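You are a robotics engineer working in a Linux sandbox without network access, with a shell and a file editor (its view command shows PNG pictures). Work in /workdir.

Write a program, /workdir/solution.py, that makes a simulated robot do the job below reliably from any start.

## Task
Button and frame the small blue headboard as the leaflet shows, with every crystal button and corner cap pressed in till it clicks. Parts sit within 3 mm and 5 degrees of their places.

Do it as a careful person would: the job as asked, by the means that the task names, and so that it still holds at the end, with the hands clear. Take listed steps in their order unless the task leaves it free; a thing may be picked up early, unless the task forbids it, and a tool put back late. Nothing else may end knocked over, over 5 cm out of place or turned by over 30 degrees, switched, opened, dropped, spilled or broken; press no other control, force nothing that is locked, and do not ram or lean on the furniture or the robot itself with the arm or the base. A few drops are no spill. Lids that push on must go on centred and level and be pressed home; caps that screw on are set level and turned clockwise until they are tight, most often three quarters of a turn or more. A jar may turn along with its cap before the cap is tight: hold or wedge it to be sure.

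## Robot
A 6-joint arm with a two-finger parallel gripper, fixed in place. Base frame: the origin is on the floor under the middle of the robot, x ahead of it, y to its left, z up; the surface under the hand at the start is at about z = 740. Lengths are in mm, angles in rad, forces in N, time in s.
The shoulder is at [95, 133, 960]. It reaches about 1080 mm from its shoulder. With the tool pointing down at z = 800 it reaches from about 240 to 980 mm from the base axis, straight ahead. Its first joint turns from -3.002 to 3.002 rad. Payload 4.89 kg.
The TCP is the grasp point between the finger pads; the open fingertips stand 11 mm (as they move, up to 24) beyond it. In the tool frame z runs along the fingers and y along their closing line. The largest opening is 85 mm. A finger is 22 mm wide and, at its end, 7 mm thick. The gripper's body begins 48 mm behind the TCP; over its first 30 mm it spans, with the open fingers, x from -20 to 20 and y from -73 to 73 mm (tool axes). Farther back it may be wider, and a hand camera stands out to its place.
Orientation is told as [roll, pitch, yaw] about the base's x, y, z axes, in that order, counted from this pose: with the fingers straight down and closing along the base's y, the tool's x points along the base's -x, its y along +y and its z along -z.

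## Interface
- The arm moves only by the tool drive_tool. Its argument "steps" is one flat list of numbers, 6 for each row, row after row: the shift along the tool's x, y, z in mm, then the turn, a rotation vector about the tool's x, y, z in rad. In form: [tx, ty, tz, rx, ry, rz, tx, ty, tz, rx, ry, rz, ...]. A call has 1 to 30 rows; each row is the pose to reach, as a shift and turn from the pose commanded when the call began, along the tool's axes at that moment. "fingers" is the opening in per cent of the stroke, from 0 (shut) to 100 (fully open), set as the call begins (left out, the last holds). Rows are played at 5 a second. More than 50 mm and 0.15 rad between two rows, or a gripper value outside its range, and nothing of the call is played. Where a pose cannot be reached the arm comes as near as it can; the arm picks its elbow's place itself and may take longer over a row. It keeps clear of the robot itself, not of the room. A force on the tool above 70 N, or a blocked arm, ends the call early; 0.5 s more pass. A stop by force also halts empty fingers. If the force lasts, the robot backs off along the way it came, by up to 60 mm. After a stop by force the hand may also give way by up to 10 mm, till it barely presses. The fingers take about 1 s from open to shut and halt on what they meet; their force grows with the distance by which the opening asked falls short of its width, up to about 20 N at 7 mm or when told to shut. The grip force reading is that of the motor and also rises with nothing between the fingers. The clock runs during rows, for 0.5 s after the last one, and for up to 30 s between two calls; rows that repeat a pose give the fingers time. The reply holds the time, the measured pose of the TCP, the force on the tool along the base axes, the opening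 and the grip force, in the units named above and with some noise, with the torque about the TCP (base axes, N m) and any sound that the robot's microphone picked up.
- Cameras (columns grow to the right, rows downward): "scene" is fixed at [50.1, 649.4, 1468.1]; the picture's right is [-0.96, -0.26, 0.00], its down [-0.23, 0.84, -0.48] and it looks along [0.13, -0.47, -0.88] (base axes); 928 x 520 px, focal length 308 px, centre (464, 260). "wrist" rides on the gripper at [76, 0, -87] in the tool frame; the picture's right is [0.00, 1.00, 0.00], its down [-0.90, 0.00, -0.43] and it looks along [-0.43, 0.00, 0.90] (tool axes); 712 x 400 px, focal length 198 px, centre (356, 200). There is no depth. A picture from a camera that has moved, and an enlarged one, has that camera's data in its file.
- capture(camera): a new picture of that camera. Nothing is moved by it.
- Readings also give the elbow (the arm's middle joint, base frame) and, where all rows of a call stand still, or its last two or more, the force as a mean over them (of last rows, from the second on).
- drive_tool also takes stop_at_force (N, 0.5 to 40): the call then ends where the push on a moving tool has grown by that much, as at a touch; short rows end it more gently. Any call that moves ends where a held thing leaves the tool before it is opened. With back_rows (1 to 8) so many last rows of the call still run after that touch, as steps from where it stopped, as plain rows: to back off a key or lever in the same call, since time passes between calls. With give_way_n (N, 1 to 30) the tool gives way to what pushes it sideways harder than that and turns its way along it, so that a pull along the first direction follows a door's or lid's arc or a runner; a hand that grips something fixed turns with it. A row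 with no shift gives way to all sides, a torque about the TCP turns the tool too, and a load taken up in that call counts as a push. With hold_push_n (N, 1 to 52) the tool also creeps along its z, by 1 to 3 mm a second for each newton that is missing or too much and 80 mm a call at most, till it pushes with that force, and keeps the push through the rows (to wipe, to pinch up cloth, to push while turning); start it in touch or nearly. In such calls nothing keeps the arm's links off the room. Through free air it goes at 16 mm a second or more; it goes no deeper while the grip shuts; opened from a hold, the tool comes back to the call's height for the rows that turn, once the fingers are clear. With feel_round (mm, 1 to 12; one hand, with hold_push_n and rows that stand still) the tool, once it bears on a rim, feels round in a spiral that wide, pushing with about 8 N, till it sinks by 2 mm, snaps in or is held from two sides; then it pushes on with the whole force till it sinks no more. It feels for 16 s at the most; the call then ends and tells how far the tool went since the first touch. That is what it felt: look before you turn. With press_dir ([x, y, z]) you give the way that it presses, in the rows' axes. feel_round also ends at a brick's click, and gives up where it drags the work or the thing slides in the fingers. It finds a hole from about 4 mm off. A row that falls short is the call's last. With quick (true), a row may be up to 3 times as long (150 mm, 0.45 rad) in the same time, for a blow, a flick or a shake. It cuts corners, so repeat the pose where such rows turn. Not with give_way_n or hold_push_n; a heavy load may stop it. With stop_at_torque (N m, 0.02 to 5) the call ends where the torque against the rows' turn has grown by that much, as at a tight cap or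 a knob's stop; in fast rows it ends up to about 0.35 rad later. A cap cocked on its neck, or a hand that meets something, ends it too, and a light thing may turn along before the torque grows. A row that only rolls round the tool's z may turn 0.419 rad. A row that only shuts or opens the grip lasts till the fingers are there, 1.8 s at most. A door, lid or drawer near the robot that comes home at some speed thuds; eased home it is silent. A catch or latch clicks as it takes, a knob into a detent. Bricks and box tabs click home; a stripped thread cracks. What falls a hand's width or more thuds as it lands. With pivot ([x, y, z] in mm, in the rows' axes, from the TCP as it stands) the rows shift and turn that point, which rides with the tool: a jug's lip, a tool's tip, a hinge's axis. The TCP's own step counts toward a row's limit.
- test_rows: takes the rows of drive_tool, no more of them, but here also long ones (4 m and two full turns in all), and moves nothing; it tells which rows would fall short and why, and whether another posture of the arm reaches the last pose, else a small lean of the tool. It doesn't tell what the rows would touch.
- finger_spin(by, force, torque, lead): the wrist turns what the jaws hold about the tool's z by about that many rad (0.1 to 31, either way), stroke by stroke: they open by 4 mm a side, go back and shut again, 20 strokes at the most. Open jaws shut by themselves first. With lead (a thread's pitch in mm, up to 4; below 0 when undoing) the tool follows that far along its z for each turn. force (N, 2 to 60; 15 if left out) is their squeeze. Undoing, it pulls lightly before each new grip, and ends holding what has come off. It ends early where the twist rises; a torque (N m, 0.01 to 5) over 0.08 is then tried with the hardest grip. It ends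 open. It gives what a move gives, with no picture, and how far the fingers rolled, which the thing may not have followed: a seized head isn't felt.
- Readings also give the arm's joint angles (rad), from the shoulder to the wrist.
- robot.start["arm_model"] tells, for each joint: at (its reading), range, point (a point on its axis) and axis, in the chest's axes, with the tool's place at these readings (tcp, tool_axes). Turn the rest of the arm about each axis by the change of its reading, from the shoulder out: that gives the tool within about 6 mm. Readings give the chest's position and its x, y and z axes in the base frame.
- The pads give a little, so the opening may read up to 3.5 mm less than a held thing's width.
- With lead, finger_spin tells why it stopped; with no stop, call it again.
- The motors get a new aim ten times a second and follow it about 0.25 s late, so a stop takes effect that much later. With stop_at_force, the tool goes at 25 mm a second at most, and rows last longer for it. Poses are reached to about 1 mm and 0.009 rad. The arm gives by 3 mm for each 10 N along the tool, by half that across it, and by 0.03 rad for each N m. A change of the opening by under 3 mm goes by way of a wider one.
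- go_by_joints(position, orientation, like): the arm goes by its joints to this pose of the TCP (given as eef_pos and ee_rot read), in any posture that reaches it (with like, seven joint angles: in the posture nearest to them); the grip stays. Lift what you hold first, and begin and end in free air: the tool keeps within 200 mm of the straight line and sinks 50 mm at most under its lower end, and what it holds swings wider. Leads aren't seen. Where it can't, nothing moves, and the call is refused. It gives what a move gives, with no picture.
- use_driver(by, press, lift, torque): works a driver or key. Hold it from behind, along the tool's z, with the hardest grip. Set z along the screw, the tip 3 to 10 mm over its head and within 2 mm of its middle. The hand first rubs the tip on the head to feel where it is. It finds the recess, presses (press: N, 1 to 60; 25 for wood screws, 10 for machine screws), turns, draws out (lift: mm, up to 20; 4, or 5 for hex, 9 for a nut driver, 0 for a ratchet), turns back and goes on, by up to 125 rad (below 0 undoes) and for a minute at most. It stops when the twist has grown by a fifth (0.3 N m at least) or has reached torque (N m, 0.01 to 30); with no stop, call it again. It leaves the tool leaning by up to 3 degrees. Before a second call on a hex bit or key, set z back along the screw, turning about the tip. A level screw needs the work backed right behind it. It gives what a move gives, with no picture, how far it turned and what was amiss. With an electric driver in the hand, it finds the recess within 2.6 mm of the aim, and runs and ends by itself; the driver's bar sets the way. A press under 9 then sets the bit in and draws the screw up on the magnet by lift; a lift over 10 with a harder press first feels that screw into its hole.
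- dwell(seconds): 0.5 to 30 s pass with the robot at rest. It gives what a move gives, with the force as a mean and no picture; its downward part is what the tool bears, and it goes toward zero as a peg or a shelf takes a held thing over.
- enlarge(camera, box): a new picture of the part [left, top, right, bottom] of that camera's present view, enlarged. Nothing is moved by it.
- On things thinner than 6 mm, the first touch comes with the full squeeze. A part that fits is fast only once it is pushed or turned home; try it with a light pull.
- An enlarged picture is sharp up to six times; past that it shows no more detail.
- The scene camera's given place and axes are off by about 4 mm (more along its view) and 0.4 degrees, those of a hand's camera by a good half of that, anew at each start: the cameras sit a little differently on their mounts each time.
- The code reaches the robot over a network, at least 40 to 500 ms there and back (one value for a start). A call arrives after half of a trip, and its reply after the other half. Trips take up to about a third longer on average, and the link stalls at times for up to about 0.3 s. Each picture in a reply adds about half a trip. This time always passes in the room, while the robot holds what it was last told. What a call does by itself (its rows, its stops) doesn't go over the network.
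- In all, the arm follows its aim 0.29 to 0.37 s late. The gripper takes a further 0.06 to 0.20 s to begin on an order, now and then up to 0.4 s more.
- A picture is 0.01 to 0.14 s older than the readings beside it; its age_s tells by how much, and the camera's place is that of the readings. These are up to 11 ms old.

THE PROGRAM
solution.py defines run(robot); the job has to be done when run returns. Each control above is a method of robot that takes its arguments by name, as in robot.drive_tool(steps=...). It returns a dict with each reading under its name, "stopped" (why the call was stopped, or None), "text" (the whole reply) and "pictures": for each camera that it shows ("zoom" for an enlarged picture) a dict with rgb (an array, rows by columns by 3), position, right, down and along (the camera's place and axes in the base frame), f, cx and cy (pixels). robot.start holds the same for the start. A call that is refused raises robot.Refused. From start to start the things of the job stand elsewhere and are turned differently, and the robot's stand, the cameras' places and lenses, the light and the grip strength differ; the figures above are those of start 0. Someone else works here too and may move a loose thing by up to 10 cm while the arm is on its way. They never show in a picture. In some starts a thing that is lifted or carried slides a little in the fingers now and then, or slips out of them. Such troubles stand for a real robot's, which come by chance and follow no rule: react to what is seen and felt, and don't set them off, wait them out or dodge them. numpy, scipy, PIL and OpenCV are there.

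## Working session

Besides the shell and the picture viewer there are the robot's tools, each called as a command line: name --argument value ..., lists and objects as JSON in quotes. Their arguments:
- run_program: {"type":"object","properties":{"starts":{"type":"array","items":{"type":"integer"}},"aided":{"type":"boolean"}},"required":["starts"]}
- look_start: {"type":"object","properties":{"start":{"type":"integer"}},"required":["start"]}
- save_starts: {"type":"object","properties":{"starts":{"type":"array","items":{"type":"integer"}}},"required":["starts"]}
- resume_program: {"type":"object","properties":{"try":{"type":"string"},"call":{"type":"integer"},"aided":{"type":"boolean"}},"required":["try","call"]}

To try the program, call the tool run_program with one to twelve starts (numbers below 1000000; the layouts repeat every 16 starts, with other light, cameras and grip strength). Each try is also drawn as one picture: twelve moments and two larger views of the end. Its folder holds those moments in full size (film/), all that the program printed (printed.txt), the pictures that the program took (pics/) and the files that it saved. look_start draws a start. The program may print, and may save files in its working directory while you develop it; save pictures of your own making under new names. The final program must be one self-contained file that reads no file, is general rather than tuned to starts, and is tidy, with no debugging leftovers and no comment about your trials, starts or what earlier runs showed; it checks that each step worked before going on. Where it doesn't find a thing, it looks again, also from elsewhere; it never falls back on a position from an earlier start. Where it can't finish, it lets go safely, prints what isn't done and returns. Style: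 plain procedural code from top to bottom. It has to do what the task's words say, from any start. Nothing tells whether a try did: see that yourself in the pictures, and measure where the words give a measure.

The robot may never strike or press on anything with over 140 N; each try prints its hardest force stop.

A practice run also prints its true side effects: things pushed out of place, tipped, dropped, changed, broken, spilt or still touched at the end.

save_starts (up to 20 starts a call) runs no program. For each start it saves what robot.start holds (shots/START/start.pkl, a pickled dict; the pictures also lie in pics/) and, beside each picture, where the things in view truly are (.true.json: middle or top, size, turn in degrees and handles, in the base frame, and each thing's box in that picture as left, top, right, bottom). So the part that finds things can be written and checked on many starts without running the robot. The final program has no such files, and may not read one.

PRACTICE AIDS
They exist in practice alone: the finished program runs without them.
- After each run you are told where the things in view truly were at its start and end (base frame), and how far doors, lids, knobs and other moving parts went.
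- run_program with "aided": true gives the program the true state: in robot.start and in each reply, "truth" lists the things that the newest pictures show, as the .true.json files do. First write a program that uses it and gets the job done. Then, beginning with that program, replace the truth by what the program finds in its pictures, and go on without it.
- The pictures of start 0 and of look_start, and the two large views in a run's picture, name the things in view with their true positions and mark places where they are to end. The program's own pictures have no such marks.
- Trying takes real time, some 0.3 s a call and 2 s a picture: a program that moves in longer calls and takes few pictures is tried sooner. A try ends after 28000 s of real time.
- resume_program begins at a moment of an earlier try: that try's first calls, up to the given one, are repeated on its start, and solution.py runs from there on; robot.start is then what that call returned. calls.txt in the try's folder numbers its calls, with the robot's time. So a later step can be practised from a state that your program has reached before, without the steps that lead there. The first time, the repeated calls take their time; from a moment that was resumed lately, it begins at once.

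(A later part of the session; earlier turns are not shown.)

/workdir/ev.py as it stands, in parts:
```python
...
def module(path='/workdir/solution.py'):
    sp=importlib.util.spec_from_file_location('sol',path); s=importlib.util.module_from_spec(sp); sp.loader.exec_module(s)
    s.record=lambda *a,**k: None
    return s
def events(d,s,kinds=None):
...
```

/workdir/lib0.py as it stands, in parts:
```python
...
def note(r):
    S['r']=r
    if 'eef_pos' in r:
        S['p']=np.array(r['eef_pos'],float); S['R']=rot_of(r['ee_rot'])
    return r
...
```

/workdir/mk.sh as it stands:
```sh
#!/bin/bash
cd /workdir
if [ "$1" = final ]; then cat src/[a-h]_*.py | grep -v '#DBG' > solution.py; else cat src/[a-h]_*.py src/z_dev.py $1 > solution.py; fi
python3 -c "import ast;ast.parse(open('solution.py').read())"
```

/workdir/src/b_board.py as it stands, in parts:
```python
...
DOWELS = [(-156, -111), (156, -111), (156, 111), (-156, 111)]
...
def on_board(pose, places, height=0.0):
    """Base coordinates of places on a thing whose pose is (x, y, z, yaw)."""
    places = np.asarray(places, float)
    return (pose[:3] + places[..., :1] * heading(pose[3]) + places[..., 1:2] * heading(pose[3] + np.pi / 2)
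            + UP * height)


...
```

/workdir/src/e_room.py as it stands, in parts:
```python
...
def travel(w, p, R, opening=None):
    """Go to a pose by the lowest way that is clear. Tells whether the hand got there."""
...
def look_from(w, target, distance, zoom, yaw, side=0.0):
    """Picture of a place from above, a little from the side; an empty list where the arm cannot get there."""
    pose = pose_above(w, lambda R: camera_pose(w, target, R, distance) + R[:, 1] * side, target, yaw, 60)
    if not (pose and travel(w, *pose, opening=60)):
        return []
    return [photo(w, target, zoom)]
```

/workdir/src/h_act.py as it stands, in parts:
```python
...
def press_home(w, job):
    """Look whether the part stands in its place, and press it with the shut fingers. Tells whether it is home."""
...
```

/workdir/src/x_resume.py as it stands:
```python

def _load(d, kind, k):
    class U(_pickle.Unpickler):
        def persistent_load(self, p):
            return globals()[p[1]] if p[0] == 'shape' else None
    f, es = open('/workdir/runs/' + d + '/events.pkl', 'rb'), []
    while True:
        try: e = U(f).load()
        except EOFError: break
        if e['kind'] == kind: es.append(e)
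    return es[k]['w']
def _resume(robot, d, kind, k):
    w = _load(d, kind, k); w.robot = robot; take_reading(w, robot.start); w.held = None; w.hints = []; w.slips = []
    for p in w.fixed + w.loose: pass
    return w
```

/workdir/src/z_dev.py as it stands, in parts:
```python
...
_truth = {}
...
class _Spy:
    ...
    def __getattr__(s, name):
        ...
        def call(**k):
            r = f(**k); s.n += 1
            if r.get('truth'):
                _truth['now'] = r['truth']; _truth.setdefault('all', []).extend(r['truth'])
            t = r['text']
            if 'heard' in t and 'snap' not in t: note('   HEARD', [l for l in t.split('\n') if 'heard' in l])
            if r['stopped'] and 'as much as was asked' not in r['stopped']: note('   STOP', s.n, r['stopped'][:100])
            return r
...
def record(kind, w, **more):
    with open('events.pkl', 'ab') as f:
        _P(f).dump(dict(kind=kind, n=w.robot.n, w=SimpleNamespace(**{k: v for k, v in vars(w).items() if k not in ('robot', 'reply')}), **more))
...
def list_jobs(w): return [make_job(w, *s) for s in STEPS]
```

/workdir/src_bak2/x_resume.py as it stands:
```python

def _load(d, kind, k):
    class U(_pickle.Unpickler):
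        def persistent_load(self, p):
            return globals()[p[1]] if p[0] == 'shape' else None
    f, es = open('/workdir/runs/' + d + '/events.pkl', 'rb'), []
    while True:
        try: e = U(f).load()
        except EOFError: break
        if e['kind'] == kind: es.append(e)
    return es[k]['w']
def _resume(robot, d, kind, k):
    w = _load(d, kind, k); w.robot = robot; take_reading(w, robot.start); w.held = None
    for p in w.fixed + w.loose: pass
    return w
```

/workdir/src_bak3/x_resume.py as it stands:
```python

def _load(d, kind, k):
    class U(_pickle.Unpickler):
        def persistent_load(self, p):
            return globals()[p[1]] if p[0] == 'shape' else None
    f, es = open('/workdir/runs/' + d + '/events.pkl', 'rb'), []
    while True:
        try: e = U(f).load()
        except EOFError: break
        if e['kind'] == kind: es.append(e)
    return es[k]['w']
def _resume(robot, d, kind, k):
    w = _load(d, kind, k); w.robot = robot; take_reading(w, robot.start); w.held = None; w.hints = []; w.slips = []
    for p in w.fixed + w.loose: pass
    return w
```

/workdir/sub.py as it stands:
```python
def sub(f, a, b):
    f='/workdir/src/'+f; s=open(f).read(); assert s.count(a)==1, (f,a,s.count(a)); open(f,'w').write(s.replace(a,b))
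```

run_program --starts '[128,129,130,131,132,133]'

```text
start 128: the program ran to its end; ended at 7900 s after 5885 calls; force stops 0; side effects: none; picture: runs/029_start128/film.png
truly, at the start (base frame, mm): long frame rail middle [813.0, 47.0, 752.0], turned -134.0 degrees; short frame rail middle [474.0, 155.0, 752.0], turned -36.0 degrees; long frame rail middle [946.0, 58.0, 752.0], turned 38.0 degrees; short frame rail middle [790.0, 113.0, 752.0], turned 48.0 degrees; clear crystal button middle [303.0, 489.0, 754.0], turned 105.0 degrees; clear crystal button middle [221.0, 492.0, 754.0], turned -111.0 degrees; clear crystal button middle [180.0, 484.0, 754.0], turned -44.0 degrees; clear crystal button middle [188.0, 611.0, 754.0], turned -70.0 degrees; clear crystal button middle [345.0, 397.0, 754.0], turned 142.0 degrees; clear crystal button middle [272.0, 392.0, 754.0], turned 21.0 degrees; amber crystal button middle [509.0, 641.0, 754.0], turned -113.0 degrees; amber crystal button middle [291.0, 668.0, 754.0], turned -94.0 degrees; amber crystal button middle [462.0, 477.0, 754.0], turned 89.0 degrees; amber crystal button middle [574.0, 573.0, 754.0], turned 148.0 degrees; corner cap middle [258.0, 441.0, 748.0], turned -124.0 degrees; corner cap middle [128.0, 501.0, 748.0], turned -63.0 degrees
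truly, at the end (base frame, mm): long frame rail middle [669.0, 385.0, 764.0], turned -45.0 degrees; short frame rail middle [700.0, 196.0, 764.0], turned 45.0 degrees; long frame rail middle [511.0, 228.0, 764.0], turned 135.0 degrees; short frame rail middle [480.0, 417.0, 764.0], turned 45.0 degrees; clear crystal button middle [662.0, 234.0, 768.0], turned 62.0 degrees; clear crystal button middle [599.0, 219.0, 768.0], turned 84.0 degrees; clear crystal button middle [581.0, 393.0, 768.0], turned -75.0 degrees; clear crystal button middle [518.0, 378.0, 768.0], turned -121.0 degrees; clear crystal button middle [503.0, 316.0, 768.0], turned 127.0 degrees; clear crystal button middle [677.0, 297.0, 768.0], turned -13.0 degrees; amber crystal button middle [566.0, 330.0, 768.0], turned -144.0 degrees; amber crystal button middle [551.0, 267.0, 768.0], turned 57.0 degrees; amber crystal button middle [614.0, 282.0, 768.0], turned 64.0 degrees; amber crystal button middle [629.0, 345.0, 768.0], turned 131.0 degrees; corner cap middle [819.0, 104.0, 748.0], turned 20.0 degrees; corner cap middle [401.0, 338.0, 785.0], turned -70.0 degrees
A cap slipped out of the fingers; looking for it.
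A cap slipped out of the fingers; looking for it.
Not finished: no cap could be fitted. Still to fit: 2 x cap

start 129: the program ran to its end; ended at 1740 s after 929 calls; force stops 0; side effects: none; picture: runs/029_start129/film.png
truly, at the start (base frame, mm): long frame rail middle [921.0, 191.0, 752.0], turned 45.0 degrees; short frame rail middle [806.0, 281.0, 752.0], turned -136.0 degrees; long frame rail middle [958.0, 120.0, 752.0], turned 39.0 degrees; short frame rail middle [907.0, 261.0, 752.0], turned 45.0 degrees; clear crystal button middle [223.0, 740.0, 754.0], turned -129.0 degrees; clear crystal button middle [494.0, 289.0, 754.0], turned 180.0 degrees; clear crystal button middle [375.0, 497.0, 754.0], turned -52.0 degrees; clear crystal button middle [645.0, 645.0, 754.0], turned -92.0 degrees; clear crystal button middle [311.0, 483.0, 754.0], turned 52.0 degrees; clear crystal button middle [275.0, 601.0, 754.0], turned 131.0 degrees; amber crystal button middle [416.0, 831.0, 754.0], turned 123.0 degrees; amber crystal button middle [298.0, 665.0, 754.0], turned -173.0 degrees; amber crystal button middle [510.0, 753.0, 754.0], turned 161.0 degrees; amber crystal button middle [279.0, 733.0, 754.0], turned 47.0 degrees; corner cap middle [315.0, 600.0, 748.0], turned -28.0 degrees; corner cap middle [383.0, 396.0, 748.0], turned -164.0 degrees
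truly, at the end (base frame, mm): long frame rail middle [704.0, 491.0, 764.0], turned 135.0 degrees; short frame rail middle [514.0, 523.0, 764.0], turned -135.0 degrees; long frame rail middle [546.0, 334.0, 764.0], turned 135.0 degrees; short frame rail middle [735.0, 302.0, 764.0], turned 45.0 degrees; clear crystal button middle [711.0, 404.0, 768.0], turned -176.0 degrees; clear crystal button middle [615.0, 500.0, 768.0], turned -166.0 degrees; clear crystal button middle [537.0, 422.0, 768.0], turned 33.0 degrees; clear crystal button middle [696.0, 341.0, 768.0], turned -107.0 degrees; clear crystal button middle [633.0, 326.0, 768.0], turned 21.0 degrees; clear crystal button middle [552.0, 485.0, 768.0], turned 101.0 degrees; amber crystal button middle [663.0, 452.0, 768.0], turned 92.0 degrees; amber crystal button middle [648.0, 389.0, 768.0], turned 160.0 degrees; amber crystal button middle [600.0, 437.0, 768.0], turned 131.0 degrees; amber crystal button middle [585.0, 374.0, 768.0], turned 11.0 degrees; corner cap middle [436.0, 445.0, 785.0], turned -43.0 degrees; corner cap middle [813.0, 381.0, 786.0], turned -179.0 degrees
A long rail slipped out of the fingers; looking for it.
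A long rail slipped out of the fingers; looking for it.
The headboard is buttoned and framed.

start 130: the program ran to its end; ended at 1167 s after 810 calls; force stops 0; side effects: none; picture: runs/029_start130/film.png
truly, at the start (base frame, mm): long frame rail middle [975.0, 1.0, 752.0], turned 42.0 degrees; short frame rail middle [903.0, 152.0, 752.0], turned 43.0 degrees; long frame rail middle [1068.0, -55.0, 752.0], turned 50.0 degrees; short frame rail middle [906.0, 45.0, 752.0], turned 54.0 degrees; clear crystal button middle [426.0, 698.0, 754.0], turned -46.0 degrees; clear crystal button middle [417.0, 383.0, 754.0], turned 76.0 degrees; clear crystal button middle [636.0, 505.0, 754.0], turned -152.0 degrees; clear crystal button middle [434.0, 314.0, 754.0], turned -59.0 degrees; clear crystal button middle [528.0, 665.0, 754.0], turned 3.0 degrees; clear crystal button middle [543.0, 403.0, 757.0], turned -142.0 degrees; amber crystal button middle [583.0, 447.0, 754.0], turned 57.0 degrees; amber crystal button middle [379.0, 486.0, 754.0], turned -103.0 degrees; amber crystal button middle [332.0, 339.0, 754.0], turned 28.0 degrees; amber crystal button middle [565.0, 610.0, 754.0], turned -125.0 degrees; corner cap middle [313.0, 474.0, 748.0], turned 66.0 degrees; corner cap middle [313.0, 386.0, 748.0], turned -157.0 degrees
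truly, at the end (base frame, mm): long frame rail middle [774.0, 349.0, 764.0], turned 135.0 degrees; short frame rail middle [806.0, 160.0, 764.0], turned 45.0 degrees; long frame rail middle [617.0, 191.0, 764.0], turned 135.0 degrees; short frame rail middle [585.0, 380.0, 764.0], turned 45.0 degrees; clear crystal button middle [623.0, 342.0, 768.0], turned -76.0 degrees; clear crystal button middle [767.0, 198.0, 768.0], turned 47.0 degrees; clear crystal button middle [686.0, 357.0, 768.0], turned -168.0 degrees; clear crystal button middle [782.0, 261.0, 768.0], turned -63.0 degrees; clear crystal button middle [704.0, 183.0, 768.0], turned -42.0 degrees; clear crystal button middle [608.0, 279.0, 768.0], turned -131.0 degrees; amber crystal button middle [734.0, 309.0, 768.0], turned 41.0 degrees; amber crystal button middle [719.0, 246.0, 768.0], turned -133.0 degrees; amber crystal button middle [656.0, 231.0, 768.0], turned -4.0 degrees; amber crystal button middle [671.0, 294.0, 768.0], turned -154.0 degrees; corner cap middle [727.0, 81.0, 785.0], turned -10.0 degrees; corner cap middle [884.0, 238.0, 786.0], turned 172.0 degrees
A short rail slipped out of the fingers; looking for it.
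The headboard is buttoned and framed.

start 131: the program ran to its end; ended at 1131 s after 740 calls; force stops 0; side effects: none; picture: runs/029_start131/film.png
truly, at the start (base frame, mm): long frame rail middle [910.0, 47.0, 752.0], turned 45.0 degrees; short frame rail middle [766.0, 82.0, 752.0], turned 42.0 degrees; long frame rail middle [1020.0, 31.0, 752.0], turned 40.0 degrees; short frame rail middle [886.0, 128.0, 752.0], turned -134.0 degrees; clear crystal button middle [341.0, 453.0, 754.0], turned -42.0 degrees; clear crystal button middle [477.0, 265.0, 754.0], turned 180.0 degrees; clear crystal button middle [264.0, 523.0, 754.0], turned 54.0 degrees; clear crystal button middle [433.0, 421.0, 754.0], turned -157.0 degrees; clear crystal button middle [531.0, 688.0, 754.0], turned 153.0 degrees; clear crystal button middle [587.0, 590.0, 754.0], turned 15.0 degrees; amber crystal button middle [332.0, 732.0, 750.0], turned -175.0 degrees; amber crystal button middle [307.0, 675.0, 754.0], turned 98.0 degrees; amber crystal button middle [343.0, 517.0, 754.0], turned -139.0 degrees; amber crystal button middle [445.0, 738.0, 754.0], turned -153.0 degrees; corner cap middle [447.0, 383.0, 748.0], turned -171.0 degrees; corner cap middle [675.0, 510.0, 748.0], turned -53.0 degrees
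truly, at the end (base frame, mm): long frame rail middle [581.0, 227.0, 764.0], turned -45.0 degrees; short frame rail middle [550.0, 417.0, 764.0], turned 45.0 degrees; long frame rail middle [739.0, 384.0, 764.0], turned 135.0 degrees; short frame rail middle [770.0, 194.0, 764.0], turned -135.0 degrees; clear crystal button middle [732.0, 233.0, 768.0], turned -41.0 degrees; clear crystal button middle [651.0, 392.0, 768.0], turned 178.0 degrees; clear crystal button middle [669.0, 218.0, 768.0], turned 10.0 degrees; clear crystal button middle [588.0, 378.0, 768.0], turned 168.0 degrees; clear crystal button middle [573.0, 315.0, 768.0], turned 121.0 degrees; clear crystal button middle [747.0, 296.0, 768.0], turned -18.0 degrees; amber crystal button middle [621.0, 266.0, 768.0], turned 138.0 degrees; amber crystal button middle [699.0, 344.0, 768.0], turned 55.0 degrees; amber crystal button middle [636.0, 329.0, 768.0], turned -167.0 degrees; amber crystal button middle [684.0, 281.0, 768.0], turned 158.0 degrees; corner cap middle [471.0, 337.0, 785.0], turned 175.0 degrees; corner cap middle [628.0, 494.0, 785.0], turned -55.0 degrees
The headboard is buttoned and framed.

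start 132: the program ran to its end; ended at 1254 s after 724 calls; force stops 0; side effects: none; picture: runs/029_start132/film.png
truly, at the start (base frame, mm): long frame rail middle [895.0, 0.0, 752.0], turned 49.0 degrees; short frame rail middle [651.0, 126.0, 752.0], turned 43.0 degrees; long frame rail middle [838.0, 81.0, 752.0], turned 32.0 degrees; short frame rail middle [718.0, 100.0, 752.0], turned 43.0 degrees; clear crystal button middle [365.0, 430.0, 751.0], turned -41.0 degrees; clear crystal button middle [276.0, 376.0, 754.0], turned -144.0 degrees; clear crystal button middle [239.0, 436.0, 754.0], turned -5.0 degrees; clear crystal button middle [44.0, 458.0, 754.0], turned -65.0 degrees; clear crystal button middle [544.0, 523.0, 754.0], turned -88.0 degrees; clear crystal button middle [462.0, 577.0, 754.0], turned -154.0 degrees; amber crystal button middle [243.0, 699.0, 754.0], turned -9.0 degrees; amber crystal button middle [165.0, 400.0, 754.0], turned -90.0 degrees; amber crystal button middle [137.0, 598.0, 754.0], turned 132.0 degrees; amber crystal button middle [340.0, 727.0, 754.0], turned 46.0 degrees; corner cap middle [70.0, 547.0, 748.0], turned 146.0 degrees; corner cap middle [56.0, 485.0, 748.0], turned -58.0 degrees
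truly, at the end (base frame, mm): long frame rail middle [597.0, 385.0, 764.0], turned 135.0 degrees; short frame rail middle [630.0, 196.0, 764.0], turned 45.0 degrees; long frame rail middle [441.0, 227.0, 764.0], turned 135.0 degrees; short frame rail middle [408.0, 416.0, 764.0], turned 45.0 degrees; clear crystal button middle [432.0, 315.0, 768.0], turned -87.0 degrees; clear crystal button middle [509.0, 393.0, 768.0], turned -158.0 degrees; clear crystal button middle [528.0, 219.0, 768.0], turned -52.0 degrees; clear crystal button middle [447.0, 378.0, 768.0], turned -112.0 degrees; clear crystal button middle [591.0, 234.0, 768.0], turned -121.0 degrees; clear crystal button middle [606.0, 297.0, 768.0], turned -178.0 degrees; amber crystal button middle [543.0, 282.0, 768.0], turned -54.0 degrees; amber crystal button middle [480.0, 267.0, 768.0], turned -134.0 degrees; amber crystal button middle [495.0, 330.0, 768.0], turned 85.0 degrees; amber crystal button middle [558.0, 345.0, 768.0], turned 16.0 degrees; corner cap middle [487.0, 495.0, 785.0], turned 131.0 degrees; corner cap middle [330.0, 337.0, 785.0], turned -74.0 degrees
The headboard is buttoned and framed.

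start 133: the program ran to its end; ended at 1423 s after 873 calls; force stops 0; side effects: none; picture: runs/029_start133/film.png
truly, at the start (base frame, mm): long frame rail middle [881.0, -33.0, 752.0], turned 48.0 degrees; short frame rail middle [836.0, 92.0, 752.0], turned 52.0 degrees; long frame rail middle [1027.0, -24.0, 752.0], turned 36.0 degrees; short frame rail middle [847.0, 12.0, 752.0], turned 43.0 degrees; clear crystal button middle [177.0, 433.0, 750.0], turned -131.0 degrees; clear crystal button middle [391.0, 323.0, 754.0], turned 4.0 degrees; clear crystal button middle [430.0, 379.0, 754.0], turned -124.0 degrees; clear crystal button middle [219.0, 520.0, 754.0], turned 67.0 degrees; clear crystal button middle [494.0, 607.0, 754.0], turned -92.0 degrees; clear crystal button middle [371.0, 404.0, 754.0], turned 57.0 degrees; amber crystal button middle [303.0, 330.0, 754.0], turned -136.0 degrees; amber crystal button middle [614.0, 523.0, 754.0], turned -47.0 degrees; amber crystal button middle [297.0, 590.0, 754.0], turned -118.0 degrees; amber crystal button middle [292.0, 497.0, 754.0], turned -24.0 degrees; corner cap middle [251.0, 363.0, 748.0], turned 63.0 degrees; corner cap middle [748.0, 404.0, 748.0], turned 148.0 degrees
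truly, at the end (base frame, mm): long frame rail middle [581.0, 157.0, 764.0], turned 135.0 degrees; short frame rail middle [770.0, 125.0, 764.0], turned 45.0 degrees; long frame rail middle [739.0, 314.0, 764.0], turned 135.0 degrees; short frame rail middle [550.0, 346.0, 764.0], turned 45.0 degrees; clear crystal button middle [573.0, 245.0, 768.0], turned -139.0 degrees; clear crystal button middle [651.0, 323.0, 768.0], turned -16.0 degrees; clear crystal button middle [747.0, 227.0, 768.0], turned -78.0 degrees; clear crystal button middle [669.0, 149.0, 768.0], turned 6.0 degrees; clear crystal button middle [588.0, 308.0, 768.0], turned -122.0 degrees; clear crystal button middle [732.0, 164.0, 768.0], turned 26.0 degrees; amber crystal button middle [621.0, 197.0, 768.0], turned -167.0 degrees; amber crystal button middle [699.0, 275.0, 768.0], turned -63.0 degrees; amber crystal button middle [684.0, 212.0, 768.0], turned -163.0 degrees; amber crystal button middle [636.0, 260.0, 768.0], turned -70.0 degrees; corner cap middle [628.0, 425.0, 785.0], turned 107.0 degrees; corner cap middle [691.0, 47.0, 786.0], turned 133.0 degrees
A short rail slipped out of the fingers; looking for it.
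A cap slipped out of the fingers; looking for it.
The headboard is buttoned and framed.
```

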